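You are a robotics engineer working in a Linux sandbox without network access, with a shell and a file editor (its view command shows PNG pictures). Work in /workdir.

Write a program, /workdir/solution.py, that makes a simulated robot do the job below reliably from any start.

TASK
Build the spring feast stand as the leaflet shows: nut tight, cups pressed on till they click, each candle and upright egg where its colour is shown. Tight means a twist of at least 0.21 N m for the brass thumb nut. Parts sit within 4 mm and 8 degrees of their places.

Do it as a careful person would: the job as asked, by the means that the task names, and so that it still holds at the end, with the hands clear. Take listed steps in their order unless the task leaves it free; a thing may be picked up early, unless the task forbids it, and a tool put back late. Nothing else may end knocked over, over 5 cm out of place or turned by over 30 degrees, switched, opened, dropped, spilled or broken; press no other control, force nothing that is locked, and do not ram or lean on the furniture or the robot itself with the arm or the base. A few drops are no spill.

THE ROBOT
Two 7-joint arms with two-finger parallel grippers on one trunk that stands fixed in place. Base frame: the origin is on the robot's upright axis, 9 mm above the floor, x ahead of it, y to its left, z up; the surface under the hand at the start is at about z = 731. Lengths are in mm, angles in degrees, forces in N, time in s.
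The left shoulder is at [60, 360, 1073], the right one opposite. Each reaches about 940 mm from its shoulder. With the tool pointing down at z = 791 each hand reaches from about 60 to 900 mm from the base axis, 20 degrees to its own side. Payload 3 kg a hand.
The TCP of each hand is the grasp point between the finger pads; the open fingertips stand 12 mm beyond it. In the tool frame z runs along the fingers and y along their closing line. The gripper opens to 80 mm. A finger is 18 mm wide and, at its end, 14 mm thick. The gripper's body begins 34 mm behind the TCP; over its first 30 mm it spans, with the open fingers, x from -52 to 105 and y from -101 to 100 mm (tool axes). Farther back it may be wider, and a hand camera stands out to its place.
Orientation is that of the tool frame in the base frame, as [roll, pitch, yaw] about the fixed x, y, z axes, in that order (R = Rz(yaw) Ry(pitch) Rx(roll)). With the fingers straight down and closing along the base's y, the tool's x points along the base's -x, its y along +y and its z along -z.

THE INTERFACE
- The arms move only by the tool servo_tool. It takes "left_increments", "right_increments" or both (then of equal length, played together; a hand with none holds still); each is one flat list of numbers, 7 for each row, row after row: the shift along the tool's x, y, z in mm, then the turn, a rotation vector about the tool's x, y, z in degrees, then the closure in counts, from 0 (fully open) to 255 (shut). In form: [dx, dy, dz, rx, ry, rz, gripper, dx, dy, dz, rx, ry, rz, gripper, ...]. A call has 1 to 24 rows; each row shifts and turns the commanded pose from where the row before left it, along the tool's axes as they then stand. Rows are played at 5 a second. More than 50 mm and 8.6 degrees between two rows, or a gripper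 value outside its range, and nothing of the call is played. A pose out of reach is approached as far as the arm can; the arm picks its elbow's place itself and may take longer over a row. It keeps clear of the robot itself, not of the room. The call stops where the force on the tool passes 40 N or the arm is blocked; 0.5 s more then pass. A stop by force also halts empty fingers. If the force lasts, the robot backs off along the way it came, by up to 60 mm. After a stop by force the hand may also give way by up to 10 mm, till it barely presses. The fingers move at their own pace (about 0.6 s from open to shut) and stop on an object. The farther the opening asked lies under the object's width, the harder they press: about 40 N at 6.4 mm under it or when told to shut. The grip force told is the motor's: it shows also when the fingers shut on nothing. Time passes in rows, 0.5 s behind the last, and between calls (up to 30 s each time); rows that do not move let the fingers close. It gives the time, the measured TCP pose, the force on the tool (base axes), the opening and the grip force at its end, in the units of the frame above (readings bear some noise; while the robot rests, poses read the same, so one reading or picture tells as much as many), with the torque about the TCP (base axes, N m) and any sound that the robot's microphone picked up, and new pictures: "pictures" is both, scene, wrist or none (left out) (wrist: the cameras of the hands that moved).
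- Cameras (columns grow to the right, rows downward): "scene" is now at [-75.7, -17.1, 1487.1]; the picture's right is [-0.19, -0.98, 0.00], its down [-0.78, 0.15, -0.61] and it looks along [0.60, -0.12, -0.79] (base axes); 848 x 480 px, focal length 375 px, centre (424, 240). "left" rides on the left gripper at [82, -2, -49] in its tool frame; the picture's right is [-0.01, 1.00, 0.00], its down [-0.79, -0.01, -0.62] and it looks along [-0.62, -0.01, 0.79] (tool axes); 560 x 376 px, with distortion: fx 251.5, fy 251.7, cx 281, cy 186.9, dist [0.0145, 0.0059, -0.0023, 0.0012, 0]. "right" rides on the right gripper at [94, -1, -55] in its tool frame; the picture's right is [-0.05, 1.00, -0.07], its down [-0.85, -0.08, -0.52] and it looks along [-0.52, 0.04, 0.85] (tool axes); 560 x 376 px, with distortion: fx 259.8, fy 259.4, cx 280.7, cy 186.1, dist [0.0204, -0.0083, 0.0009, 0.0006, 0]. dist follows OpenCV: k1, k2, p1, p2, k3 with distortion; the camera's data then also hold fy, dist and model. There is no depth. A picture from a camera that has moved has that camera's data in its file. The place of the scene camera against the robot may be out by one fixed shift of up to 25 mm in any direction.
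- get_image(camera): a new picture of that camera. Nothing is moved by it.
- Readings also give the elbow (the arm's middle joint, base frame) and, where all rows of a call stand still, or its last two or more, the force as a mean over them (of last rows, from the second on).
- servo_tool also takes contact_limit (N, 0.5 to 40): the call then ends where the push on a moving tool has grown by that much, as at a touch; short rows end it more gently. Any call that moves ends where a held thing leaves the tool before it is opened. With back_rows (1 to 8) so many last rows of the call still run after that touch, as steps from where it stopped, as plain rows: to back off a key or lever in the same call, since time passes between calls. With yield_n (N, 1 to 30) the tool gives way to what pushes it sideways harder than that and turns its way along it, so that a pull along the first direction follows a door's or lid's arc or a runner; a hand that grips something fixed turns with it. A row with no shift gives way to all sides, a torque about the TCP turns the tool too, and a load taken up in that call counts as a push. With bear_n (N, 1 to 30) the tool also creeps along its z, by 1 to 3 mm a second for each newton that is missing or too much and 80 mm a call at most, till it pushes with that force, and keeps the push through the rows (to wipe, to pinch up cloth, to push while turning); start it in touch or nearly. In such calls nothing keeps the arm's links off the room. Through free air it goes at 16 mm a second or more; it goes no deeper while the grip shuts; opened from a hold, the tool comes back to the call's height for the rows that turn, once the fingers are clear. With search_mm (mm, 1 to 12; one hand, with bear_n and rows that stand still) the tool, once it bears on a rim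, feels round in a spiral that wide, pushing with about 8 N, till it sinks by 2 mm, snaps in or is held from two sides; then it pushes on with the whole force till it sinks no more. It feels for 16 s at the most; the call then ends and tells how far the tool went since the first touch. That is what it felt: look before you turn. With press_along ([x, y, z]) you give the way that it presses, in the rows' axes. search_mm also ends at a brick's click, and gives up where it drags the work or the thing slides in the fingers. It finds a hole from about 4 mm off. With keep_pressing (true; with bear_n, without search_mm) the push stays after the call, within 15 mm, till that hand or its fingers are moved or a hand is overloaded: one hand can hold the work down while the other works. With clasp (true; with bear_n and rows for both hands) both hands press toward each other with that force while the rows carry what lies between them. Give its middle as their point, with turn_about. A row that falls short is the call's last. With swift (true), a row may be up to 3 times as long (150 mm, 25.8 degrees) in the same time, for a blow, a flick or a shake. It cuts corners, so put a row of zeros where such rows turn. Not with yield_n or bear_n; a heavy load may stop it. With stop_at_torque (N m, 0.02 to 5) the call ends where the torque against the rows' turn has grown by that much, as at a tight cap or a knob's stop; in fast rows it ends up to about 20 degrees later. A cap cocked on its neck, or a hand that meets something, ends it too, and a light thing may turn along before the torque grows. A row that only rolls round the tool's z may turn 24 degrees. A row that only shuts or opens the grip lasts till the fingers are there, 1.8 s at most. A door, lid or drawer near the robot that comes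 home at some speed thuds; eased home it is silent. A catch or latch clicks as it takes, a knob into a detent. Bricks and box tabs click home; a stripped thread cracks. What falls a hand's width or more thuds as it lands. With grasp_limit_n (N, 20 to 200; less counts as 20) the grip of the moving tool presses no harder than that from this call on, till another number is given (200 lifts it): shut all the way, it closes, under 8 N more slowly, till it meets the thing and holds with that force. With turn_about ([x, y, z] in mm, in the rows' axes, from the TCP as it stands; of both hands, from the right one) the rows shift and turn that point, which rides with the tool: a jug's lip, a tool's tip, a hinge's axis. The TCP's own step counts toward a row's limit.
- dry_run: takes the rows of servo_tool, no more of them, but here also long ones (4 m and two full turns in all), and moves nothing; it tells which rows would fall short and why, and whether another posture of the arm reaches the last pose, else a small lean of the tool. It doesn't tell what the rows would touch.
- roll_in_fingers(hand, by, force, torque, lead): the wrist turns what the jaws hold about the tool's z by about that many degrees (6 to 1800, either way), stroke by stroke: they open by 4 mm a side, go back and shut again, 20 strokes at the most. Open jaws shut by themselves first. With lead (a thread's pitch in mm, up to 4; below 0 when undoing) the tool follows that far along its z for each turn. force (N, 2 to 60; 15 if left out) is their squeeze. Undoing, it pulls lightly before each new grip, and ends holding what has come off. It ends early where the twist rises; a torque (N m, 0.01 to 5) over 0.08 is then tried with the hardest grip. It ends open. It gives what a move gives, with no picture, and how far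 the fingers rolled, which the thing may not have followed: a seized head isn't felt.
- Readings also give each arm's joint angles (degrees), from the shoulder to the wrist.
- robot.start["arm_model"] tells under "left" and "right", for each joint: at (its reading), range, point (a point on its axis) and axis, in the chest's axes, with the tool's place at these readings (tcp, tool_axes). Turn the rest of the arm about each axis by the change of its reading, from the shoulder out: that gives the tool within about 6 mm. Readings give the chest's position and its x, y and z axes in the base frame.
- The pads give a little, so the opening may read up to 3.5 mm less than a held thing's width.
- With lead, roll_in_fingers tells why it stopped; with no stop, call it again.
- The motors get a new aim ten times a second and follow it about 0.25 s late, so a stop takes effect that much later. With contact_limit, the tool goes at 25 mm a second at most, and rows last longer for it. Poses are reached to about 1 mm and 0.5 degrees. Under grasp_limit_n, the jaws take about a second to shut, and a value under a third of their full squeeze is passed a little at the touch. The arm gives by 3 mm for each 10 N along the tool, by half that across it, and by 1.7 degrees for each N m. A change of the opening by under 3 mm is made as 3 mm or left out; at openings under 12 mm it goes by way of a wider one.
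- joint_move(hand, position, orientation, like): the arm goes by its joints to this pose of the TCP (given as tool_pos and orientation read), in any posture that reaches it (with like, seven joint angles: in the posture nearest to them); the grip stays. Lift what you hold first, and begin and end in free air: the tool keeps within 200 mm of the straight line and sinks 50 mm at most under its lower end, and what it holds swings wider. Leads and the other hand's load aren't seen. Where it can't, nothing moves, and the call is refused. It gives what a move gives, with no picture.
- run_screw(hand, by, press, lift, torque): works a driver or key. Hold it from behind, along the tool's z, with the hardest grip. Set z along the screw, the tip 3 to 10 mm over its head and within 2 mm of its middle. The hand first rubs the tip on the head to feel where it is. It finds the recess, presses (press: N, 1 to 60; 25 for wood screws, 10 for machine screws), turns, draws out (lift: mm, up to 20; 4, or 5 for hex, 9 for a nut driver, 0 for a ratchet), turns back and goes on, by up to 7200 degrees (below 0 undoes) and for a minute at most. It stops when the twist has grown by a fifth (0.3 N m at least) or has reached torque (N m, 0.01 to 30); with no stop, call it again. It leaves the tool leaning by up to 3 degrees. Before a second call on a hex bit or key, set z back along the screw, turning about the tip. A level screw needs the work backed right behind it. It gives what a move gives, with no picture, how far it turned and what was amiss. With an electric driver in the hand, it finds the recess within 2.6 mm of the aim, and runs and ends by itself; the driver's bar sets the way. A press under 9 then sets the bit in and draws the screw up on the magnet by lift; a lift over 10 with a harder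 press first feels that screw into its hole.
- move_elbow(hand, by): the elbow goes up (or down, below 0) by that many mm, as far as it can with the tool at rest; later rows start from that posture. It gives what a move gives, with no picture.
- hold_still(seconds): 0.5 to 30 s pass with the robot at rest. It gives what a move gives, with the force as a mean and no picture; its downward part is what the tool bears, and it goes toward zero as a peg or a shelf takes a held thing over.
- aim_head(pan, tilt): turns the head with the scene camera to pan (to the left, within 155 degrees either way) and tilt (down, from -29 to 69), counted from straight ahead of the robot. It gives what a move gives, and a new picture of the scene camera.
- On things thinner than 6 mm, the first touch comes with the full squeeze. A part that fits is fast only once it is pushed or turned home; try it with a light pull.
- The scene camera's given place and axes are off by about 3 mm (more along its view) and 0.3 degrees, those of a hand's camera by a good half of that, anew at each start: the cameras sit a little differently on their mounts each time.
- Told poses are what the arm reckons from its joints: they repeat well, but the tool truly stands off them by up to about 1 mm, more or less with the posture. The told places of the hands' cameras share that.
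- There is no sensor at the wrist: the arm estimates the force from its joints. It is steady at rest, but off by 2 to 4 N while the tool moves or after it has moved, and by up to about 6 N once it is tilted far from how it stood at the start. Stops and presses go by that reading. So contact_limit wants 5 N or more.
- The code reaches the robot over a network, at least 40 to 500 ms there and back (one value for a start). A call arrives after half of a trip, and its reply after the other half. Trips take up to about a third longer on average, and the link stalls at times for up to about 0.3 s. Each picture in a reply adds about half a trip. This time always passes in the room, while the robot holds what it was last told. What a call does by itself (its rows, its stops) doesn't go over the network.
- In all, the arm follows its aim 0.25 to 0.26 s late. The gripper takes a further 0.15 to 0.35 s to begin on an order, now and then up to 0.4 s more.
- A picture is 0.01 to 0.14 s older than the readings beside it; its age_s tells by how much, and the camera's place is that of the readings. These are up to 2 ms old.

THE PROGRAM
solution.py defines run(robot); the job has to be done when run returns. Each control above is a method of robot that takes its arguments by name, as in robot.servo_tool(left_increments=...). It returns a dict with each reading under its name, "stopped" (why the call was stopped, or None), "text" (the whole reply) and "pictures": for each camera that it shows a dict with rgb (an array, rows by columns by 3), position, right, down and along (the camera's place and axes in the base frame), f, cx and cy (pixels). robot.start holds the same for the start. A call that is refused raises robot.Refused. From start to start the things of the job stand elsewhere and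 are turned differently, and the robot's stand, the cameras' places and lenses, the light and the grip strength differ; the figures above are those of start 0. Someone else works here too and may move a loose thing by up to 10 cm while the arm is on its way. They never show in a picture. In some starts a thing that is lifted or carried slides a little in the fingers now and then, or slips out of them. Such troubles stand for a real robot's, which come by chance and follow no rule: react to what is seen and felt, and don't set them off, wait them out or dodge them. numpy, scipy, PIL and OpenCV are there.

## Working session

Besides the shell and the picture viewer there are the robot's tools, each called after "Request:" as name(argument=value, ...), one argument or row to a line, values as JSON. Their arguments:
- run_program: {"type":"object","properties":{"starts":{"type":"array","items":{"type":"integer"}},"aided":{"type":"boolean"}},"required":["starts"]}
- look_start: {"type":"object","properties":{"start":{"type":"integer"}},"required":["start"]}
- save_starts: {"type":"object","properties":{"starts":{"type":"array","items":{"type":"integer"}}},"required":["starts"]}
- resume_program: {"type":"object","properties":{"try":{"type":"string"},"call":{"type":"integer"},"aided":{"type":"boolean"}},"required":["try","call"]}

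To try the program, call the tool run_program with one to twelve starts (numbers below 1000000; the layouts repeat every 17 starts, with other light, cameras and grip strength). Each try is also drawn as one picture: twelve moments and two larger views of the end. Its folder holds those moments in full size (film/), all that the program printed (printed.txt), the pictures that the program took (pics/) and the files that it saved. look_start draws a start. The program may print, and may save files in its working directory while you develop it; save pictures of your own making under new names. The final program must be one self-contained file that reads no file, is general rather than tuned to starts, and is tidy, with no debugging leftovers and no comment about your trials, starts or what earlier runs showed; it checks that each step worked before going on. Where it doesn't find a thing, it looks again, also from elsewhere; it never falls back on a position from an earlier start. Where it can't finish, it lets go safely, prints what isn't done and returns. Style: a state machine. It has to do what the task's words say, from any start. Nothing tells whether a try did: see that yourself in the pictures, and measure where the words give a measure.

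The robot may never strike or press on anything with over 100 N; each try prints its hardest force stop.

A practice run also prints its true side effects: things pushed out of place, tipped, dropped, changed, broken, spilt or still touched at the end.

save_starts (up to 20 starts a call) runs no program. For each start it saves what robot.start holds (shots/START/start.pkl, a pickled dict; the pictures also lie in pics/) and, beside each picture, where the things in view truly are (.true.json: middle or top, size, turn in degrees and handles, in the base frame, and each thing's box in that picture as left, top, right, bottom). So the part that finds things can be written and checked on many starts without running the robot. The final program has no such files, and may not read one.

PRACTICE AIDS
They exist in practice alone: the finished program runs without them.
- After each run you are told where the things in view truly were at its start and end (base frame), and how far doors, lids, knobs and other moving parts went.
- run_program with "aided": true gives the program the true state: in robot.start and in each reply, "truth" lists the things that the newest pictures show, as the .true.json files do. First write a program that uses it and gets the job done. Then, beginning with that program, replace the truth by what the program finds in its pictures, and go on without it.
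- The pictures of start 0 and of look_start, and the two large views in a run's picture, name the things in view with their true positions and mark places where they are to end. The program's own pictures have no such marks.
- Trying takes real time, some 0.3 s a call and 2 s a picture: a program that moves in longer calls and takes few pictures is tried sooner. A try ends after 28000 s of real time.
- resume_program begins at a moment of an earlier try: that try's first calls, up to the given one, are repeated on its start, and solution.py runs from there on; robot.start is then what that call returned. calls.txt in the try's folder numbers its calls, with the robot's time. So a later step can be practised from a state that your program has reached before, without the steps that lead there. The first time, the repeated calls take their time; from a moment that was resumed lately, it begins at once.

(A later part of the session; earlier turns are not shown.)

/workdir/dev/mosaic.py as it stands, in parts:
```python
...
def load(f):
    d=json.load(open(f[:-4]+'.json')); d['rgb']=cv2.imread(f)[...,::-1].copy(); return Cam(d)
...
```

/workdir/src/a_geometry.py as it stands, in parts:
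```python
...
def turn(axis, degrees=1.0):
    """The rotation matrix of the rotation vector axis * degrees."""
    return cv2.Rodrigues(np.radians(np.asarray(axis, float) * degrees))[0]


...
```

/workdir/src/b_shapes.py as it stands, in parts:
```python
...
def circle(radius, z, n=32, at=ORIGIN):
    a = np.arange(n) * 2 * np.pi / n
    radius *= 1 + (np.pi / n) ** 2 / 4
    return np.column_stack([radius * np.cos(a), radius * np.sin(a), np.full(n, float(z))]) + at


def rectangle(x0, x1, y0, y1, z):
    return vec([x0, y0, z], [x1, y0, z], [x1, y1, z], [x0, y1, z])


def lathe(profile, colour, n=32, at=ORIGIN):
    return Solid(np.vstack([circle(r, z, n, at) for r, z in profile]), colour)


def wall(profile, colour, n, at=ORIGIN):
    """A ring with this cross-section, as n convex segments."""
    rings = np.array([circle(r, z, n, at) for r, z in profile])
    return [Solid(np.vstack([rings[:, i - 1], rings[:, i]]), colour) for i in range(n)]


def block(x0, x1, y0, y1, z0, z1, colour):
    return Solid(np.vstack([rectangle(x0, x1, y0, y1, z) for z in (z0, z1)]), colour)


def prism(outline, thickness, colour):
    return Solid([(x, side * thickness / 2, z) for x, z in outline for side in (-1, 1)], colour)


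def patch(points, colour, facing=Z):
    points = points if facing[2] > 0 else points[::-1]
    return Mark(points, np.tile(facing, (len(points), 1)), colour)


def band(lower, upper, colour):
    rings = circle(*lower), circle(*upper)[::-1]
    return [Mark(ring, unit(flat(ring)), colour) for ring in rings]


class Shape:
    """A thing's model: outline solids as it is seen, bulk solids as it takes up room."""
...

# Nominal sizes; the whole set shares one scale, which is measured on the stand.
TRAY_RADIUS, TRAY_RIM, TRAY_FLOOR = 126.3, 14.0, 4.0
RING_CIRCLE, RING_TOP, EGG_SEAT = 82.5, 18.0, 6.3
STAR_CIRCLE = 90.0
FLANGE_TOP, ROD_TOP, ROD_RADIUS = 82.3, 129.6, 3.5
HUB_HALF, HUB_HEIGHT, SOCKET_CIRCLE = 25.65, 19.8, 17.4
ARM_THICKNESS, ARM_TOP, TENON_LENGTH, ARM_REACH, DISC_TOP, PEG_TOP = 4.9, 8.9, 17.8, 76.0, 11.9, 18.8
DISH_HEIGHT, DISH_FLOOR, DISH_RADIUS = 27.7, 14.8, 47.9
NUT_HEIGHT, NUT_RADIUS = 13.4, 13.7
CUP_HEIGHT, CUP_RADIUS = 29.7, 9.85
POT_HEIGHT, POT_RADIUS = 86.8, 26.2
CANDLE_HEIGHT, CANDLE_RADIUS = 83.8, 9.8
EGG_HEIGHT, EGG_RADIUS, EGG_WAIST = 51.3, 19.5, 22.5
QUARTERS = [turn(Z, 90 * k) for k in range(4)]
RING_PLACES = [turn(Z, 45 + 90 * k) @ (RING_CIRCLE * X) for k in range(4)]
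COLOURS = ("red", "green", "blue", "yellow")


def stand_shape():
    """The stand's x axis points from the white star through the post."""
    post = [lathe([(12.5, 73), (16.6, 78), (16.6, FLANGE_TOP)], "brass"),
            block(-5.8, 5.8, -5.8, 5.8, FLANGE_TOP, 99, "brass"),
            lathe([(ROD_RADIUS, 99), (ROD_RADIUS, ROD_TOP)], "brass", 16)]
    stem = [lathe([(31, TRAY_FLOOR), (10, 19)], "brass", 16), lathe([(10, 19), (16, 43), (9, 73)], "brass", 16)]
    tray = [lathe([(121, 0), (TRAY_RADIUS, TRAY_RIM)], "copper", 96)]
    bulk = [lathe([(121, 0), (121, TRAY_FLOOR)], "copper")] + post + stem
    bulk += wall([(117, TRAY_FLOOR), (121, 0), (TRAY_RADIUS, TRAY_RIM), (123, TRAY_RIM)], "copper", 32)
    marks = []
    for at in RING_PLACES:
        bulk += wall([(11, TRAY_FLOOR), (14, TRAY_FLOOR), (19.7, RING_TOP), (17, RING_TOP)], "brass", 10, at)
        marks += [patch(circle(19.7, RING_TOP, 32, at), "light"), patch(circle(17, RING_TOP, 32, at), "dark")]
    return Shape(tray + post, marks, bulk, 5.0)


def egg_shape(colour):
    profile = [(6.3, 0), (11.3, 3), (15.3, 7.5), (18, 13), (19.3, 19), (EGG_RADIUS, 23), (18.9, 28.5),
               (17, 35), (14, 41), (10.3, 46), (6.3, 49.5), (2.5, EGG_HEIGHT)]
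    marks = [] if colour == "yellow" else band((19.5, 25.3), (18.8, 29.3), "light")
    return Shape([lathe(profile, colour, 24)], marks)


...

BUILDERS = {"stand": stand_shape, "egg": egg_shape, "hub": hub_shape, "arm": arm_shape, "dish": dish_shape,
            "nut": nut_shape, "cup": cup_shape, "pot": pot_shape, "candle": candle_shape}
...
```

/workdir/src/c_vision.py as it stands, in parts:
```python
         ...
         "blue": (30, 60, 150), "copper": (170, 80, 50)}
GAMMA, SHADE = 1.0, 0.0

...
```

```bash
cd /workdir && cat dev/dims.txt | head -100; cat dev/t2.py; cat dev/e4.py; cat dev/ba.py | head -110; ls runs; cat shots/0/pics/*left*.true.json | head -80
```

```text
{'stand': 0.14, 'arm': 0.15, 'cup': 0.18, 'nut': 0.12, 'dish': 0.12, 'hub': 0.13, 'egg': 0.22, 'candle': 0.1}
left [ 80.9  -0.1 -48.9] [ 2.36 -2.04  2.26 -0.11 -0.08 -0.18]
right [ 93.3  -0.4 -53.2] [ 0.2  -0.65  0.5   0.13  0.07 -0.15]
pp -0.005117857520147416 bias -0.014598477949496008 view sd [0.15 0.13 0.11 0.01 0.01 0.01]
stand rc=84.68 ro=20.23 ri=17.73 rt=16.37 r0=121.00 R=124.09 rim=14.38 rw=0.98 fr=16.69 f0=78.30 ft=82.40 q=5.93 rr=3.82
arm top=8.99 h=8.95 h2=8.57 t=4.06 u1=15.82 u2=35.23 u3=54.88 u4=69.32 end=80.28 lo=-12.50 e=-3.50 l1=15.58 l2=35.22 l3=55.05 l4=69.84 th=4.98 cz=2.57 c=1.33 cy=0.33 tl=18.06 reach=76.21 d0=3.70 d1=9.13 dr=8.71 dt=12.44 pr=3.09 pr2=1.82 pt=18.25
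cup r=9.79 h=29.96 R=18.52 p0=10.02 p1=11.48 m=7.55
nut r=14.02 h=9.65 m=4.26 hm=9.88
dish r0=42.94 z0=11.25 R=46.09 m=4.10 fl=14.80 ri=43.10
hub q=6.41 c=17.11 a=4.24 b=2.91 H=25.45 h=20.05
egg r0=6.83 r1=8.89 r2=12.38 r3=15.45 r4=17.77 r5=18.74 r6=19.17 r7=18.78 r8=17.58 r9=15.50 r10=12.96 r11=9.58 r12=5.85 h=51.53 b0=24.61 b1=30.20
candle r0=4.68 rf=5.90 z1=21.87 z2=25.85 z3=76.50 r=9.83 h=84.02
stand [ 446.23 -135.23  732.18] 12.2 0.0; arm [710.55 179.71 749.5 ] 77.2 6.7; cup [ 422.09 -680.77  730.27] -1.3 0.0; nut [432.1  375.52 734.67] 3.0 0.0; dish [398.25 239.45 740.38] 3.4 0.0; hub [372.56 144.7  740.01] -0.6 0.0; egg [468.9  -79.26 972.52] -8.6 0.0; candle [469.04 -80.   935.72] 0.5 0.1; cup [470.53 -77.78 973.86] 8.5 0.0; exec(open('/workdir/dev/lib.py').read())
from mosaic import rect
M={h:Pose(**d) for h,d in pickle.load(open('dev/mount0.pkl','rb')).items()}
data=pickle.load(open('runs/006_start0/views.pkl','rb')); ims=[]
for h in M:
    ds=[d for hh,n,d,_ in data if hh==h]; d=dict(ds[0]); d['rgb']=np.mean([x['rgb'] for x in ds],0).astype(np.uint8)
    v=View(d,M[h])
    class C: rgb=v.raw; proj=staticmethod(v.project)
    for s in (1,-1): ims.append(rect(C,[8.75,40*s,0],[0,s,0],[0,0,-1],(-12,22),(-17,12),12,1.5))
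sheet(ims,4)
def run(robot):
    b=Bot(robot); out=[]
    def own(h):
        a=b.mount[h][1][:,2]; return math.degrees(math.atan2(-a[0],a[2]))
    def look(h,name,t,d,tilt,yaw=0):
        R=rz(yaw)@ry(own(h)-tilt)@DOWN
        mp,mR=b.mount[h]; cp=np.asarray(t,float)-d*(R@mR)[:,2]
        b.servo(h,b.rows(h,[(cp-R@mp,R)],25)+[[0]*6+[b.grip[h]]])
        r=robot.get_image(camera=h); out.append((h,name,r['pictures'][h],{k:v for k,v in r.items() if k not in('pictures','truth')}))
    home={'left':[450,330,1000],'right':[450,-450,1000]}
    for h in home: b.move(h,home[h],DOWN)
    S=np.array([446,-135,830])
    for h,sg in (('right',1),('left',-1)):
        for yaw in (-60,0,60,120,170): look(h,'stand',S,150,own(h),sg*yaw)
        for yaw,tilt in ((140,15),(90,60),(30,60),(0,10)): look(h,'stand',S,130,tilt,sg*yaw)
        b.move(h,home[h],DOWN)
    for yaw,tilt in ((0,20),(-60,35),(-100,40),(-30,60),(40,60),(100,40),(60,10)): look('right','cup',[423,-681,750],170,tilt,yaw) if yaw<=0 and tilt<50 else None
    b.move('right',home['right'],DOWN)
    for yaw,tilt in ((0,15),(0,55),(-45,35),(-90,55),(-90,20),(-130,35),(-170,35),(-90,20)): look('left','dish',[390,205,755],175,tilt,yaw)
    b.move('left',home['left'],DOWN)
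    for yaw,tilt in ((0,15),(0,62),(45,35),(90,30),(45,20)): look('left','nut',[434,376,740],140,tilt,yaw)
    b.move('left',home['left'],DOWN)
    for yaw,tilt in ((-13,35),(-13,66),(-50,55),(-103,55),(-103,20),(-140,40),(-60,20)): look('left','arm',[719,219,745],130,tilt,yaw)
    b.move('left',home['left'],DOWN)
    with open('log.txt','w') as f:
        print(out[0][3].keys(),file=f)
        for d in ([0,0,0],[0,0,0],[.3,0,0],[.3,0,0],[.3,0,0],[0,.5,0],[0,-.5,0],[0,0,10],[0,0,10],[0,0,-20],[0,0,20],[0,0,-20]):
            r=b.servo('left',[d+[0]*4]); print(d,r['left_tool_pos'],r['left_orientation'],r['left_wrist_force'],file=f)
        print({k:v for k,v in robot.dry_run(left_increments=[0,0,0,0,0,170,0,-600,0,0,0,0,0,0]).items() if k!='truth'},file=f)
        print({k:v for k,v in robot.dry_run(left_increments=[0,0,10,0,0,0,0]).items() if k!='truth'},file=f)
    pickle.dump(out,open('views.pkl','wb'))
exec(open('/workdir/dev/t1.py').read().split("if __name__")[0])
GAMMA,SHADE=float(sys.argv[1]),float(sys.argv[2])
data=pickle.load(open('runs/006_start0/views.pkl','rb'))
def b_stand(d):
    marks=[]
    for k in range(4):
        at=turn(Z,45+90*k)@(d['rc']*X); marks+=[patch(circle(d['ro'],d['rt'],32,at),'light'),patch(circle(d['ri'],d['rt'],32,at),'dark')]
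    return Shape([lathe([(d['r0'],0),(d['R'],d['rim']-d['rw']),(d['R'],d['rim'])],'copper',96),lathe([(12.5,73),(d['fr'],d['f0']),(d['fr'],d['ft'])],'brass'),block(-d['q'],d['q'],-d['q'],d['q'],d['ft'],99,'brass'),lathe([(d['rr'],99),(d['rr'],129.6)],'brass',16)],marks)
def b_arm(d):
    T=d['top'];h=d['h']; t=d['t']
    up=[(-t,T),(d['u1'],T),(d['u2'],d['lo']+h),(d['u3'],d['lo']+h),(d['u4'],d['e']+d['h2']),(d['end'],d['e']+d['h2'])]
    lo=[(-t,0),(d['l1'],0),(d['l2'],d['lo']),(d['l3'],d['lo']),(d['l4'],d['e']),(d['end'],d['e'])]
    bar=[prism(up[i:i+2]+lo[i:i+2],d['th'],'brass') for i in range(5)]
    ten=Solid([(a*x,b*y,z) for x,y,z in ((t,d['th']/2,0),(t,d['th']/2,d['cz']-d['tl']),(t-d['c'],d['th']/2-d['cy'],-d['tl'])) for a in(-1,1) for b in (-1,1)],'brass')
    at=d['reach']*X
    return Shape(bar+[ten,lathe([(4,d['d0']),(d['dr'],d['d1']),(d['dr'],d['dt'])],'brass',24,at),lathe([(d['pr'],d['dt']),(d['pr'],d['pt']-2),(d['pr2'],d['pt'])],'brass',12,at)])
def b_cup(d): return Shape([lathe([(d['r'],0),(d['r'],d['h'])],'brass'),lathe([(d['r'],7.5),(d['R'],d['p0']),(d['R'],d['p1'])],'brass')],[patch(circle(d['m'],d['h']),'dark')])
def b_nut(d): return Shape([lathe([(d['r'],0),(d['r'],d['h'])],'brass')],[patch(circle(d['m'],d['hm'],16),'dark')])
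def b_dish(d): return Shape([lathe([(11,0),(11,12)],'copper',16),lathe([(d['r0'],d['z0']),(d['R'],27.7)],'copper',48)],[patch(circle(d['m'],d['fl'],16),'dark'),patch(circle(d['ri'],27.7,48),'dark')])
def b_hub(d):
    holes=[rectangle(-d['q'],d['q'],-d['q'],d['q'],0)]+[rectangle(d['c']-d['a'],d['c']+d['a'],-d['b'],d['b'],0)@R.T for R in QUARTERS]
    return Shape([block(-d['H'],d['H'],-d['H'],d['H'],0,d['h'],'walnut')],[patch(x+d['h']*Z,'dark') for x in holes])
EZ=[0,1.5,4,8,13,18,23,28,33,38,43,47,49.8]
def b_egg(d): return Shape([lathe([(d[f'r{i}'],z) for i,z in enumerate(EZ)]+[(2,d['h'])],'blue',24)],band((19.3,d['b0']),(18.8,d['b1']),'light'))
def b_candle(d): return Shape([lathe([(d['r0'],0),(d['rf'],1.5),(d['rf'],d['z1'])],'yellow',24),lathe([(d['rf'],d['z1']),(d['r'],d['z2']),(d['r'],d['z3']),(1.5,d['h'])],'yellow',24)])
OBJ={'stand':(b_stand,dict(rc=82.5,ro=19.7,ri=17,rt=18,r0=121,R=126.3,rim=14,rw=1,fr=16.6,f0=78,ft=82.3,q=5.8,rr=3.5)),
'arm':(b_arm,dict(top=8.9,h=8.9,h2=8.9,t=3.95,u1=15.8,u2=33.6,u3=53.3,u4=69,end=80,lo=-11.9,e=-3,l1=14.8,l2=33.6,l3=55.3,l4=71,th=4.9,cz=2,c=1,cy=.5,tl=17.8,reach=76,d0=3,d1=9,dr=8.9,dt=11.9,pr=3,pr2=1.8,pt=18.8)),
'cup':(b_cup,dict(r=9.85,h=29.7,R=18.7,p0=9.3,p1=10.9,m=7.4)),'nut':(b_nut,dict(r=13.7,h=13.4,m=4,hm=13.4)),
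'dish':(b_dish,dict(r0=43,z0=12,R=46.3,m=4.1,fl=14.8,ri=43.3)),'hub':(b_hub,dict(q=6.1,c=17.4,a=4.1,b=2.65,H=25.65,h=19.8)),
'egg':(b_egg,dict({f'r{i}':r for i,r in enumerate([6.3,9,12.3,15.5,18,19.2,19.5,18.9,17.6,15.6,12.6,9.2,5.8])},h=51.3,b0=25.3,b1=29.3)),
'candle':(b_candle,dict(r0=4.8,rf=5.6,z1=22.5,z2=26,z3=77,r=9.8,h=83.8))}
PIC=[]; INST=[]
def add(d,h): PIC.append((d,h)); return len(PIC)-1
def old(run,n): return add(picture(f'runs/00{run}_start0/pics/{n}.png'),n[4:])
idx={}
for h,n,d,_ in data: idx.setdefault(n,[]).append(add(d,h))
INST=[['stand',CASES['stand'][1],idx['stand']+[old(5,'007_right'),old(5,'010_right')],1],['arm',CASES['arm'][1],idx['arm']+[old(5,'020_left')],0],['cup',level([423,-681,731]),idx['cup']+[old(3,'029_right'),old(3,'031_right')],1],
['nut',level([434,376,732]),idx['nut'],1],['dish',CASES['dish'][1],idx['dish'],1],['hub',CASES['hub'][1],idx['dish'],1],
['egg',CASES['egg'][1],[old(5,n) for n in('100_left','103_left','098_left')],1],['candle',CASES['candle'][1],[old(5,n) for n in('072_left','074_left','070_left')],1],
['cup',level([471,-80,976]),[old(5,n) for n in('043_left','045_left','041_left')],1]]
st=pickle.load(open('shots/0/start.pkl','rb'))
MOUNT={h:Pose(st[h+'_tool_pos'],Rotation.from_euler('xyz',st[h+'_orientation'],degrees=True).as_matrix()).inverse@camera_pose(st['pictures'][h]) for h in G}
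names=[];sig=[]
def par(n,s): names.append(n); sig.append(s)
for h in G:
    for k in range(6): par((h,k),2 if k<3 else .3)
par('pp',0.5); par('bias',.2)
for i in range(len(PIC)):
    for k in range(6): par(('v',i,k),.25 if k<3 else .04)
for j,I in enumerate(INST):
    for k in range(6): par(('o',j,k),(.15 if I[3] and k in(3,4) else 10))
for n,(f,d) in OBJ.items():
    for k in d: par((n,k),1.0)
ix={n:i for i,n in enumerate(names)}; sig=np.array(sig); x=np.zeros(len(names))
def six(x,*key): v=x[[ix[key+(k,)] for k in range(6)]]; return Pose(v[:3],turn(v[3:]))
def view(x,i,full=False):
    d,h=PIC[i]; tool=camera_pose(d)@MOUNT[h].inverse@six(x,'v',i); c=six(x,h)
    v=View(d,tool@Pose(MOUNT[h].p+c.p,c.R@MOUNT[h].R),G[h],[(fingers_shape(80),tool)] if full else ()); v.middle+=x[ix['pp']]; return v
def shape(x,n): f,d=OBJ[n]; return f({k:v+x[ix[(n,k)]] for k,v in d.items()})
def opose(x,j): c=six(x,'o',j); p=INST[j][1]; return Pose(p.p+c.p,c.R@p.R)
def loops(v,s,p): return [v.project(p(a.vertices)) for a in s.outline]+[v.project(p(m.points)) for m in s.marks]
def dist(uv,pts):
    h=uv[cv2.convexHull(uv.astype(np.float32),clockwise=True,returnPoints=False)[:,0]]; e=np.roll(h,-1,0)-h; ok=norm(e,axis=1)>1e-3
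    n=unit(e[ok])[:,::-1]*(-1,1); return (pts@n.T-np.sum(n*h[ok],1)).max(1)
for j,I in enumerate(INST):
    I[1]=fit_shape(shape(x,I[0]),I[1],[view(x,i,1) for i in I[2]],slack=(10,10,10)+((.01,.01,20) if I[3] else (20,)*3),reaches=(15,10,8,5,3)).pose
for k,v in enumerate((2.4,-1.6,2.1,-.05,-.1,-.2)): x[ix[('left',k)]]=v
INST[1][1]=fit_shape(shape(x,'arm'),INST[1][1],[view(x,i,1) for i in INST[1][2]]).pose
for reach in (6,4,3,3,2,2,1.5,1.5):
    H=np.diag(1/sig**2); g=-x/sig**2; rms={}
    SH={n:shape(x,n) for n in OBJ}; SD={}
    for n in OBJ:
        for k in OBJ[n][1]: y=x.copy(); y[ix[(n,k)]]+=.01; SD[ix[(n,k)]]=shape(y,n)
    for j,(n,_,vs,_) in enumerate(INST):
        for i in vs:
            v=view(x,i,1); s=SH[n]; p=opose(x,j)
            P,nn,col=expected_edges(v,s,p,[(shape_of('pot'),level([400,58,739]))])
            if len(P)<5: continue
            uv=v.project(P); off,cl=find_edges(v,v.rgb,uv,nn,col,reach); m=uv+off[:,None]*nn
            own=np.argmin([np.abs(dist(l,uv)) for l in loops(v,s,p)],0)
            def res(v,s,p,b):
                r=np.zeros(len(m))
                for k,l in enumerate(loops(v,s,p)):
                    if (own==k).any(): r[own==k]=dist(l,m[own==k])
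                return r-b*(own<len(s.outline))
            b=x[ix['bias']]; r=res(v,s,p,b); cols=[];J=[]
            for key in [(PIC[i][1],k) for k in range(6)]+['pp']+[('v',i,k) for k in range(6)]+[('o',j,k) for k in range(6)]+['bias']+[(n,k) for k in OBJ[n][1]]:
                y=x.copy(); y[ix[key]]+=.01; cols.append(ix[key])
                J.append((res(view(y,i),SD.get(ix[key],s),opose(y,j),y[ix['bias']])-r)/.01)
            J=np.array(J).T; w=cl/(1+(r/(reach/3))**2)**2/.6**2
            H[np.ix_(cols,cols)]+=J.T*w@J; g[cols]-=J.T*w@r; rms.setdefault(n,[]).extend(np.abs(r[cl>.3]))
    x+=np.linalg.solve(H,g)
print({n:round(float(np.median(v)),2) for n,v in rms.items()})
for h in G: print(h,MOUNT[h].p,x[[ix[(h,k)] for k in range(6)]])
print('pp',x[ix['pp']],'bias',x[ix['bias']],'view sd',np.array([[x[ix[('v',i,k)]] for k in range(6)] for i in range(len(PIC))]).std(0))
for n,(f,d) in OBJ.items(): print(n,' '.join(f'{k}={v+x[ix[(n,k)]]:.2f}' for k,v in d.items()))
for j,I in enumerate(INST): p=opose(x,j); print(I[0],p.p,round(p.yaw,1),round(p.tilt,1),end='; ')
ims=[overlay(view(x,INST[j][2][k],1),[(shape(x,INST[j][0]),opose(x,j))],size=900)[290:610] for j,k in ((1,1),(1,2))]
sheet(ims,2)
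pickle.dump({h:Pose(MOUNT[h].p+six(x,h).p,six(x,h).R@MOUNT[h].R).__dict__ for h in G},open('dev/mount0.pkl','wb'))
002_start1
003_start0
004_start0
004_start1
004_start2
004_start3
004_start4
004_start5
004_start6
004_start7
004_start8
005_start0
006_start0
{"time_s": 0.0, "things": [{"name": "copper feast stand", "centre": [446.0, -135.0, 795.0], "size": [253.0, 253.0, 130.0], "yaw": -78.0, "tilt": 0, "foot_top_z": [731.0, 860.0], "box": [-11, -13, 32, -8]}, {"name": "walnut hub block", "centre": [372.0, 144.0, 749.0], "size": [51.0, 51.0, 20.0], "yaw": -91.0, "tilt": 0, "foot_top_z": [739.0, 759.0]}, {"name": "copper top dish", "centre": [398.0, 239.0, 753.0], "size": [96.0, 96.0, 28.0], "yaw": -64.0, "tilt": 0, "foot_top_z": [739.0, 767.0]}, {"name": "ribboned wheat pot", "centre": [400.0, 58.0, 783.0], "size": [55.0, 55.0, 87.0], "yaw": -112.0, "tilt": 0, "foot_top_z": [739.0, 826.0]}, {"name": "brass candle arm", "centre": [719.0, 219.0, 744.0], "size": [89.0, 18.0, 37.0], "yaw": 77.0, "tilt": 6, "foot_top_z": [721.0, 768.0], "box": [315, 118, 381, 143]}, {"name": "red feast candle", "centre": [502.0, -433.0, 781.0], "size": [20.0, 20.0, 84.0], "yaw": -96.0, "tilt": 0, "foot_top_z": [739.0, 823.0]}, {"name": "red wooden egg", "centre": [232.0, -415.0, 756.0], "size": [39.0, 39.0, 51.0], "yaw": 89.0, "tilt": 0, "foot_top_z": [731.0, 782.0]}, {"name": "brass candle arm", "centre": [592.0, 84.0, 752.0], "size": [89.0, 18.0, 37.0], "yaw": -151.0, "tilt": 0, "foot_top_z": [734.0, 770.0], "box": [222, -6, 264, 64]}, {"name": "blue feast candle", "centre": [521.0, -397.0, 781.0], "size": [20.0, 20.0, 84.0], "yaw": -153.0, "tilt": 0, "foot_top_z": [739.0, 823.0]}, {"name": "blue wooden egg", "centre": [416.0, -495.0, 767.0], "size": [39.0, 39.0, 51.0], "yaw": 162.0, "tilt":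 0, "foot_top_z": [742.0, 793.0]}, {"name": "brass candle arm", "centre": [595.0, 203.0, 756.0], "size": [89.0, 18.0, 37.0], "yaw": 83.0, "tilt": 2, "foot_top_z": [736.0, 776.0], "box": [310, 12, 401, 38]}, {"name": "green feast candle", "centre": [497.0, -524.0, 781.0], "size": [20.0, 20.0, 84.0], "yaw": 23.0, "tilt": 0, "foot_top_z": [739.0, 823.0]}, {"name": "green wooden egg", "centre": [426.0, -429.0, 767.0], "size": [39.0, 39.0, 51.0], "yaw": 81.0, "tilt": 0, "foot_top_z": [742.0, 793.0]}, {"name": "brass candle arm", "centre": [597.0, 2.0, 749.0], "size": [89.0, 18.0, 37.0], "yaw": -14.0, "tilt": 23, "foot_top_z": [715.0, 783.0], "box": [149, -7, 175, 71]}, {"name": "yellow feast candle", "centre": [516.0, -558.0, 781.0], "size": [20.0, 20.0, 84.0], "yaw": 126.0, "tilt": 0, "foot_top_z": [739.0, 823.0]}, {"name": "yellow wooden egg", "centre": [506.0, -341.0, 765.0], "size": [39.0, 39.0, 51.0], "yaw": -114.0, "tilt": 0, "foot_top_z": [739.0, 791.0]}]}
```

View /workdir/start0/pics/000_scene.png

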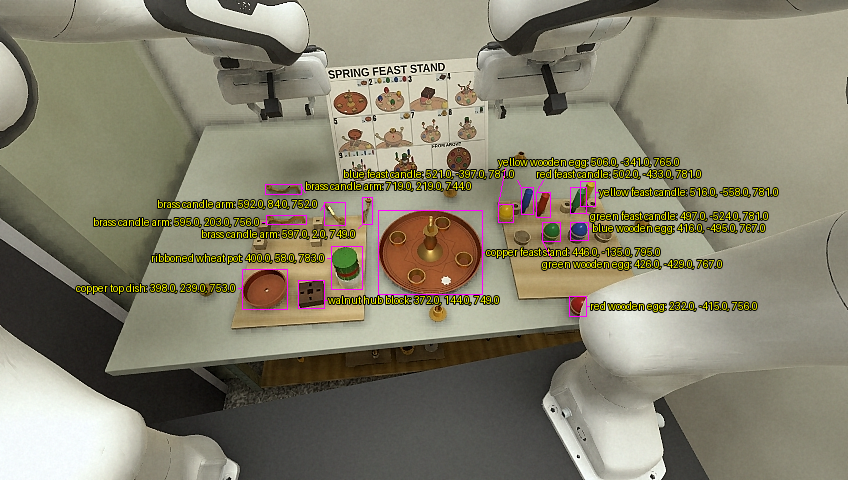

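View /workdir/start0/pics/000_left.png

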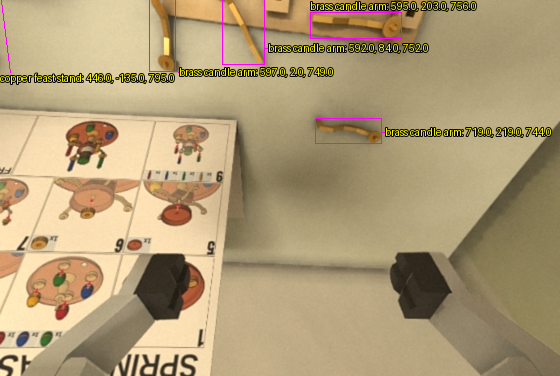

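```bash
cd /workdir && python - <<'E'
import re
s=open('src/b_shapes.py').read()
a=s.index("# Nominal sizes"); b=s.index("BUILDERS =")
new='''# Nominal sizes; the whole set shares one scale, which is measured on the stand.
TRAY_RADIUS, TRAY_RIM, TRAY_FLOOR = 124.1, 14.4, 4.0
RING_CIRCLE, RING_TOP, EGG_SEAT = 84.7, 16.4, 4.0
STAR_CIRCLE = 90.0
FLANGE_TOP, ROD_TOP, ROD_RADIUS = 82.4, 129.6, 3.8
HUB_HALF, HUB_HEIGHT, SOCKET_CIRCLE = 25.5, 20.0, 17.1
ARM_THICKNESS, ARM_TOP, TENON_LENGTH, ARM_REACH, DISC_TOP, PEG_TOP = 5.0, 9.0, 18.0, 76.2, 12.4, 18.3
DISH_HEIGHT, DISH_FLOOR, DISH_RADIUS = 27.7, 14.8, 46.2
NUT_HEIGHT, NUT_BOSS, NUT_RADIUS = 13.4, 3.6, 14.0
CUP_HEIGHT, CUP_RADIUS = 29.9, 9.8
POT_HEIGHT, POT_RADIUS = 86.8, 26.2
CANDLE_HEIGHT, CANDLE_RADIUS = 84.0, 9.8
EGG_HEIGHT, EGG_RADIUS, EGG_WAIST = 51.5, 19.2, 23.0
QUARTERS = [turn(Z, 90 * k) for k in range(4)]
RING_PLACES = [turn(Z, 45 + 90 * k) @ (RING_CIRCLE * X) for k in range(4)]
COLOURS = ("red", "green", "blue", "yellow")


def stand_shape():
    """The stand's x axis points from the white star through the post."""
    post = [lathe([(12.5, 73), (16.7, 78.3), (16.7, FLANGE_TOP)], "brass"),
            block(-5.9, 5.9, -5.9, 5.9, FLANGE_TOP, 99, "brass"),
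            lathe([(ROD_RADIUS, 99), (ROD_RADIUS, ROD_TOP)], "brass", 16)]
    stem = [lathe([(31, TRAY_FLOOR), (10, 19)], "brass", 16), lathe([(10, 19), (16, 43), (9, 73)], "brass", 16)]
    tray = [lathe([(121, 0), (TRAY_RADIUS, TRAY_RIM - 1), (TRAY_RADIUS, TRAY_RIM)], "copper", 96)]
    bulk = [lathe([(121, 0), (121, TRAY_FLOOR)], "copper")] + post + stem
    bulk += wall([(117, TRAY_FLOOR), (121, 0), (TRAY_RADIUS, TRAY_RIM), (121, TRAY_RIM)], "copper", 32)
    marks = []
    for at in RING_PLACES:
        bulk += wall([(11, TRAY_FLOOR), (14, TRAY_FLOOR), (20.2, RING_TOP), (17.7, RING_TOP)], "brass", 10, at)
        marks += [patch(circle(20.2, RING_TOP, 32, at), "light"), patch(circle(17.7, RING_TOP, 32, at), "dark")]
    return Shape(tray + post, marks, bulk, 5.0)


def egg_shape(colour):
    profile = [(6.8, 0), (8.9, 1.5), (12.4, 4), (15.5, 8), (17.8, 13), (18.8, 18), (EGG_RADIUS, EGG_WAIST),
               (18.8, 28), (17.6, 33), (15.5, 38), (13, 43), (9.5, 47), (5.8, 49.8), (2, EGG_HEIGHT)]
    marks = [] if colour == "yellow" else band((19.3, 24.6), (18.8, 30.2), "light")
    return Shape([lathe(profile, colour, 24)], marks)


def hub_shape():
    holes = [rectangle(-6.4, 6.4, -6.4, 6.4, 0)]
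    holes += [rectangle(SOCKET_CIRCLE - 4.2, SOCKET_CIRCLE + 4.2, -2.9, 2.9, 0) @ R.T for R in QUARTERS]
    marks = [patch(hole + HUB_HEIGHT * Z, "dark") for hole in holes] + [patch(hole, "dark", -Z) for hole in holes]
    return Shape([block(-HUB_HALF, HUB_HALF, -HUB_HALF, HUB_HALF, 0, HUB_HEIGHT, "walnut")], marks)


def arm_shape():
    """The origin is where the tenon leaves the hub; x runs out to the peg."""
    upper = [(-4.05, ARM_TOP), (15.8, ARM_TOP), (35.2, -3.55), (54.9, -3.55), (69.3, 5.1), (80.3, 5.1)]
    lower = [(-4.05, 0), (15.6, 0), (35.2, -12.5), (55, -12.5), (69.8, -3.5), (80.3, -3.5)]
    bar = [prism(upper[i:i + 2] + lower[i:i + 2], ARM_THICKNESS, "brass") for i in range(5)]
    tenon = [(side * x, z) for x, z in ((4.05, 0), (4.05, 2.5 - TENON_LENGTH), (2.75, -TENON_LENGTH)) for side in (-1, 1)]
    at = ARM_REACH * X
    head = [lathe([(4, 3.7), (8.7, 9.1), (8.7, DISC_TOP)], "brass", 24, at),
            lathe([(3.1, DISC_TOP), (3.1, PEG_TOP - 2), (1.8, PEG_TOP)], "brass", 12, at)]
    return Shape(bar + [prism(tenon, ARM_THICKNESS, "brass")] + head)


def dish_shape():
    boss = lathe([(11, 0), (11, 12)], "copper", 16)
    bulk = [boss, lathe([(43, 11), (43, DISH_FLOOR - 0.5)], "copper")]
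    bulk += wall([(40.5, DISH_FLOOR), (43, 11), (DISH_RADIUS, DISH_HEIGHT), (43.2, DISH_HEIGHT)], "copper", 20)
    marks = [patch(circle(4.1, DISH_FLOOR, 16), "dark"), patch(circle(43.2, DISH_HEIGHT, 48), "dark")]
    return Shape([boss, lathe([(43, 11), (DISH_RADIUS, DISH_HEIGHT)], "copper", 48)], marks, bulk)


def nut_shape():
    marks = [patch(circle(4.25, NUT_HEIGHT, 16), "dark"), patch(circle(4.25, 0, 16), "dark", -Z)]
    return Shape([lathe([(NUT_RADIUS, NUT_BOSS), (NUT_RADIUS, NUT_HEIGHT)], "brass"),
                  lathe([(8, 0), (8, NUT_BOSS)], "brass", 16)], marks)


def cup_shape():
    return Shape([lathe([(CUP_RADIUS, 0), (CUP_RADIUS, CUP_HEIGHT)], "brass"),
                  lathe([(CUP_RADIUS, 7.5), (18.55, 10), (18.55, 11.4)], "brass")],
                 [patch(circle(7.5, CUP_HEIGHT), "dark")])


def pot_shape():
    return Shape([lathe([(24.7, 0), (27, 18), (27.5, 37.5)], "white"),
                  lathe([(POT_RADIUS, 37.5), (POT_RADIUS, 53.5)], "green"),
                  lathe([(POT_RADIUS, 53.5), (POT_RADIUS, 66.5)], "red"),
                  lathe([(POT_RADIUS, 66.5), (POT_RADIUS, POT_HEIGHT)], "green")],
                 band((POT_RADIUS, 53.5), (POT_RADIUS, 66.5), "red"))


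def candle_shape(colour):
    return Shape([lathe([(4.7, 0), (5.9, 1.5), (5.9, 21.9)], colour, 24),
                  lathe([(5.9, 21.9), (CANDLE_RADIUS, 25.9), (CANDLE_RADIUS, 76.5), (1.5, CANDLE_HEIGHT)], colour, 24)])


'''
open('src/b_shapes.py','w').write(s[:a]+new+s[b:])
s=open('src/c_vision.py').read().replace("GAMMA, SHADE = 1.0, 0.0","GAMMA, SHADE = 1.6, 0.7")
open('src/c_vision.py','w').write(s)
E
sed -i "1a sys.path.insert(0,'/workdir/dev')" dev/t2.py && python dev/t2.py && cat dev/mosaic.py | head -40
```

```text
import sys,glob,json; sys.path.insert(0,'dev')
from base import *
def load(f):
    d=json.load(open(f[:-4]+'.json')); d['rgb']=cv2.imread(f)[...,::-1].copy(); return Cam(d)
if __name__=='__main__':
  out=[]
  for i in (0,1,2,3,5,7):
    t=pickle.load(open(f'runs/004_start{i}/truth.pkl','rb')); st=[x for x in t if 'stand' in x['name']][0]; z=st['foot_top_z'][0]
    print(i,[(x['name'][-3:],x['centre'],x['size'],x['tilt']) for x in t if 'cup' in x['name'] or 'nut' in x['name']][:2])
    X,Y=np.meshgrid(np.arange(1250,50,-3.),np.arange(950,-950,-3.),indexing='ij'); P=np.dstack([X,Y,X*0+z])
    ims=[]
    for f in sorted(glob.glob(f'runs/004_start{i}/pics/*t.png')):
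        c=load(f); uv=c.proj(P).astype(np.float32)
        im=cv2.remap(c.rgb,uv[...,0],uv[...,1],1).astype(np.float32); q=(P-c.p)@c.R
        im[(im.sum(2)==0)|(q[...,2]<0)|(np.abs(q[...,0])>1.4*q[...,2])|(np.abs(q[...,1])>1.4*q[...,2])]=np.nan; ims.append(im)
    m=np.nan_to_num(np.nanmedian(ims,axis=0)).astype(np.uint8)[...,::-1].copy()
    for y in (-600,0,600): cv2.line(m,((950-y)//3,0),((950-y)//3,400),(255,0,0),1)
    out.append(m)
  cv2.imwrite('v/a.png',np.vstack([np.hstack(out[:3]),np.hstack(out[3:])]))

def rect(c,o,u,v,ru,rv,k,gain=1.0,step=5):
    U,V=np.meshgrid(np.arange(ru[0],ru[1],1/k),np.arange(rv[1],rv[0],-1/k))
    P=np.array(o,float)+U[...,None]*unit(u)+V[...,None]*unit(v)
    uv=c.proj(P).astype(np.float32)
    im=np.clip(cv2.remap(c.rgb,uv[...,0],uv[...,1],cv2.INTER_CUBIC)[...,::-1]*gain,0,255).astype(np.uint8)
    for a in range(int(np.ceil(ru[0]/step))*step,int(ru[1]),step):
        for b in range(int(np.ceil(rv[0]/step))*step,int(rv[1]),step):
            big=a%(2*step)==0 and b%(2*step)==0
            cv2.circle(im,(int(round((a-ru[0])*k)),int(round((rv[1]-b)*k))),2 if big else 1,(255,255,0) if big else (255,0,0),-1)
        if a%(2*step)==0: cv2.putText(im,str(a),(int((a-ru[0])*k)-8,12),0,0.4,(255,0,255),1)
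    for b in range(int(np.ceil(rv[0]/step/2))*step*2,int(rv[1]),2*step): cv2.putText(im,str(b),(0,int((rv[1]-b)*k)+4),0,0.4,(255,0,255),1)
    return im
def sheet(rows,f='v/a.png'):
    R=[]
    for r in rows:
        h=max(i.shape[0] for i in r); R.append(np.hstack([np.pad(i,((0,h-i.shape[0]),(0,2),(0,0))) for i in r]))
    w=max(r.shape[1] for r in R); cv2.imwrite(f,np.vstack([np.pad(r,((0,2),(0,w-r.shape[1]),(0,0))) for r in R]))
```

View /workdir/v/a.png

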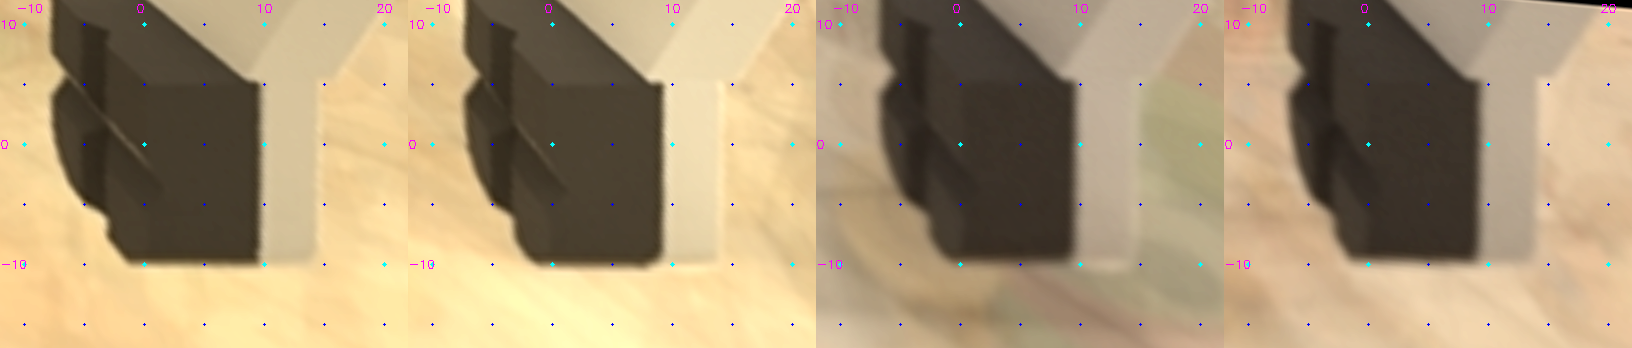

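```bash
cd /workdir && python - <<'E'
import pickle
s=pickle.load(open('shots/0/start.pkl','rb'))
print(s.keys()); print(s['arm_model']); print(s['text'][:600])
for i in range(17):
    s=pickle.load(open(f'shots/{i}/start.pkl','rb')); print(i,s['left_tool_pos'],s['right_tool_pos'],s['left_joint angles'],s['chest position'])
E
head -20 runs/006_start0/calls.txt; cat runs/006_start0/log.txt | cut -c1-400
```

```text
dict_keys(['stopped', 'text', 'time_s', 'left_tool_pos', 'left_orientation', 'left_wrist_force', 'left_moment', 'left_gripper_width', 'left_gripper_force', 'left_joint angles', 'left_elbow', 'right_tool_pos', 'right_orientation', 'right_wrist_force', 'right_moment', 'right_gripper_width', 'right_gripper_force', 'right_joint angles', 'right_elbow', 'chest position', 'chest axes', 'head pan, tilt', 'pictures', 'arm_model'])
{'left': {'at': [17.63, 17.09, 4.0, 103.47, -1.37, 59.49, 22.16], 'range': [[-164.0, 164.0], [-99.0, 99.0], [-164.0, 164.0], [6.0, 174.0], [-164.0, 164.0], [-33.0, 179.0], [-209.0, 119.0]], 'point': [[60.0, 360.0, 0.0], [60.0, 360.0, 0.0], [148.5, 331.9, 302.1], [221.7, 302.6, 277.9], [567.7, 163.9, 154.0], [567.7, 163.9, 154.0], [649.2, 130.7, 47.0]], 'axis': [[0.0, 0.0, -1.0], [0.3029, 0.953, 0.0], [-0.28, 0.089, -0.9559], [0.3657, 0.9305, -0.0205], [-0.798, 0.3247, 0.5077], [0.377, 0.9262, 0.0001], [0.0, -0.0001, 1.0]], 'slides': [False, False, False, False, False, False, False], 'tcp': [649.2, 130.7, -53.0], 'tool_axes': [[-1.0, -0.0001, 0.0], [-0.0001, 1.0, 0.0001], [0.0, 0.0001, -1.0]]}, 'right': {'at': [0.92, -19.72, 4.36, 139.41, 1.67, 60.26, 4.19], 'range': [[-164.0, 164.0], [-99.0, 99.0], [-164.0, 164.0], [6.0, 174.0], [-164.0, 164.0], [-33.0, 179.0], [-209.0, 119.0]], 'point': [[60.0, -360.0, 0.0], [60.0, -360.0, 0.0], [-46.6, -361.7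, 297.5], [30.7, -354.2, 325.2], [403.9, -324.5, 206.4], [403.9, -324.5, 206.4], [491.7, -318.1, 99.4]], 'axis': [[0.0, 0.0, 1.0], [-0.016, 0.9999, 0.0], [-0.3374, -0.0054, 0.9414], [-0.0875, 0.9958, -0.0257], [0.866, 0.0633, -0.4959], [-0.0731, 0.9973, -0.0004], [0.0002, -0.0003, -1.0]], 'slides': [False, False, False, False, False, False, False], 'tcp': [491.7, -318.1, -0.6], 'tool_axes': [[-1.0, -0.0001, -0.0002], [-0.0001, 1.0, -0.0003], [0.0002, -0.0003, -1.0]]}}
time_s: 0.0
left_tool_pos: [649.4, 130.7, 1020.0]
left_orientation: [-180.0, 0.0, -180.0]
left_wrist_force: [0.0, 0.0, 0.0]
left_moment: [0.0, 0.0, 0.0]
left_gripper_width: 80.1
left_gripper_force: 0.1
left_joint angles: [17.6, 17.1, 4.0, 103.5, -1.4, 59.5, 22.2]
left_elbow: [222.0, 303.2, 1351.0]
right_tool_pos: [491.8, -318.2, 1072.3]
right_orientation: [-180.0, 0.0, -180.0]
right_wrist_force: [0.0, 0.0, 0.0]
right_moment: [0.0, 0.0, 0.0]
right_gripper_width: 80.1
right_gripper_force: 0.1
right_joint angles: [0.9, -19.7, 4.4, 139.4, 1.7, 60.3, 4.2]
right_elbow: [31.0, -354.0, 1397.9]
chest p
0 [649.4, 130.7, 1020.0] [491.8, -318.2, 1072.3] [17.6, 17.1, 4.0, 103.5, -1.4, 59.5, 22.2] [0.1, 0.1, 1072.9]
1 [605.9, 241.3, 1027.5] [547.6, -287.4, 1062.5] [7.2, 4.4, 5.1, 119.7, -0.5, 55.9, 12.6] [0.0, -0.0, 1073.1]
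2 [538.0, 100.6, 1078.1] [552.8, -334.6, 1073.2] [21.8, -0.9, 6.7, 118.6, 0.1, 62.4, 28.4] [-0.1, -0.1, 1072.9]
3 [634.4, 22.0, 1074.4] [466.8, -419.8, 1016.1] [26.8, 21.0, 4.4, 89.6, -1.7, 69.5, 31.5] [-0.1, 0.1, 1073.0]
4 [618.1, 32.8, 996.4] [435.7, -438.4, 984.0] [26.0, 21.0, 4.9, 101.3, -2.1, 57.8, 31.8] [-0.0, 0.0, 1073.1]
5 [572.2, 253.4, 1003.8] [535.1, -207.1, 1021.8] [7.2, 0.4, 4.6, 128.6, 0.0, 51.0, 11.7] [0.3, 0.0, 1073.0]
6 [482.9, 48.0, 1021.0] [575.4, -391.4, 1047.5] [27.7, -0.5, 8.8, 127.0, 0.1, 53.5, 36.4] [0.2, 0.0, 1073.1]
7 [526.9, 180.2, 1010.3] [493.5, -235.4, 1092.0] [14.8, -3.8, 6.2, 132.6, 0.5, 51.3, 20.7] [0.1, 0.1, 1072.9]
8 [483.0, 50.6, 1008.9] [481.5, -328.6, 1081.7] [27.6, 0.1, 8.6, 128.2, 0.0, 51.7, 36.2] [-0.0, 0.1, 1073.0]
9 [531.4, 118.2, 1084.2] [570.0, -401.3, 984.5] [21.7, -3.6, 5.3, 120.8, 0.4, 62.8, 26.8] [0.0, 0.0, 1072.9]
10 [537.6, 249.9, 1030.9] [534.4, -208.1, 1034.5] [6.6, -7.1, 6.2, 133.1, 1.0, 54.0, 12.3] [0.2, 0.1, 1073.1]
11 [535.2, 247.8, 1076.7] [538.3, -246.4, 1050.4] [6.9, -10.4, 6.1, 129.5, 1.2, 60.8, 12.3] [0.1, -0.1, 1073.1]
12 [530.0, 179.8, 1042.5] [463.8, -279.8, 1029.2] [15.3, -5.7, 5.6, 129.6, 0.7, 56.1, 20.5] [0.1, 0.1, 1073.0]
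13 [407.1, 53.5, 1085.9] [507.4, -404.2, 1094.1] [31.8, -15.4, 9.1, 133.0, 2.7, 62.2, 39.3] [0.0, 0.1, 1073.1]
14 [512.2, 232.2, 993.9] [648.5, -137.1, 1059.7] [10.7, -7.4, 5.1, 139.4, 0.9, 47.9, 15.1] [-0.1, -0.0, 1072.9]
15 [527.8, 324.3, 1062.3] [566.5, -176.3, 995.2] [0.4, -12.8, 3.9, 134.2, 1.0, 58.6, 3.6] [-0.0, -0.0, 1073.0]
16 [600.2, 267.4, 1005.4] [449.3, -249.7, 1042.2] [5.3, 4.3, 4.5, 123.4, -0.4, 52.3, 10.1] [0.1, -0.2, 1073.0]
1 2.0 s servo_tool
2 3.4 s servo_tool
3 6.8 s servo_tool
4 6.9 s get_image
5 9.3 s servo_tool
6 9.4 s get_image
7 11.9 s servo_tool
8 12.0 s get_image
9 14.5 s servo_tool
10 14.6 s get_image
11 16.8 s servo_tool
12 16.9 s get_image
13 18.8 s servo_tool
14 18.9 s get_image
15 21.6 s servo_tool
16 21.6 s get_image
17 24.3 s servo_tool
18 24.4 s get_image
19 25.6 s servo_tool
20 25.7 s get_image
dict_keys(['stopped', 'text', 'taken'])
[0, 0, 0] [489.1, 312.3, 972.0] [178.6, -2.2, 171.9] [-0.1, 0.6, -0.6]
[0, 0, 0] [489.1, 312.3, 972.0] [178.6, -2.2, 171.9] [-0.1, 0.6, -0.7]
[0.3, 0, 0] [489.1, 312.3, 972.0] [178.6, -2.2, 171.9] [-0.1, 0.6, -0.6]
[0.3, 0, 0] [488.4, 312.4, 971.9] [178.6, -2.2, 171.8] [0.1, 0.5, -0.4]
[0.3, 0, 0] [488.6, 312.3, 972.0] [178.6, -2.2, 171.8] [-0.1, 0.5, -0.5]
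[0, 0.5, 0] [488.6, 312.3, 971.9] [178.6, -2.2, 171.8] [-0.2, 0.6, -0.5]
[0, -0.5, 0] [488.6, 312.3, 971.9] [178.6, -2.2, 171.8] [-0.2, 0.4, -0.4]
[0, 0, 10] [487.6, 312.5, 962.0] [178.6, -2.3, 171.8] [-0.6, 0.2, 0.5]
[0, 0, 10] [487.9, 312.7, 952.4] [178.6, -2.2, 171.9] [-1.4, 0.9, 0.8]
[0, 0, -20] [488.2, 312.4, 971.8] [178.6, -2.2, 171.8] [-0.8, 0.6, -0.5]
[0, 0, 20] [487.2, 313.5, 952.2] [178.6, -2.3, 171.9] [-0.7, 1.5, 0.6]
[0, 0, -20] [488.4, 312.7, 972.2] [178.6, -2.2, 171.8] [-1.5, 0.6, 0.4]
{'stopped': None, 'text': 'left hand would fall short: row 2 (row 2: joint 2, 4 at its end (1 is at the shoulder); short by 377.0 mm and 0.0 degrees; no clear posture reaches the last pose from here; it does with the tool turned by [0.0, -15.0, 0.0] degrees about the base axes)', 'left hand would fall short': 'row 2 (row 2: joint 2, 4 at its end (1 is at the shoulder); short by 377.0 mm and 0.0 de
{'stopped': None, 'text': 'every row is in reach', 'every row is in reach': '', 'pictures': {}}
```

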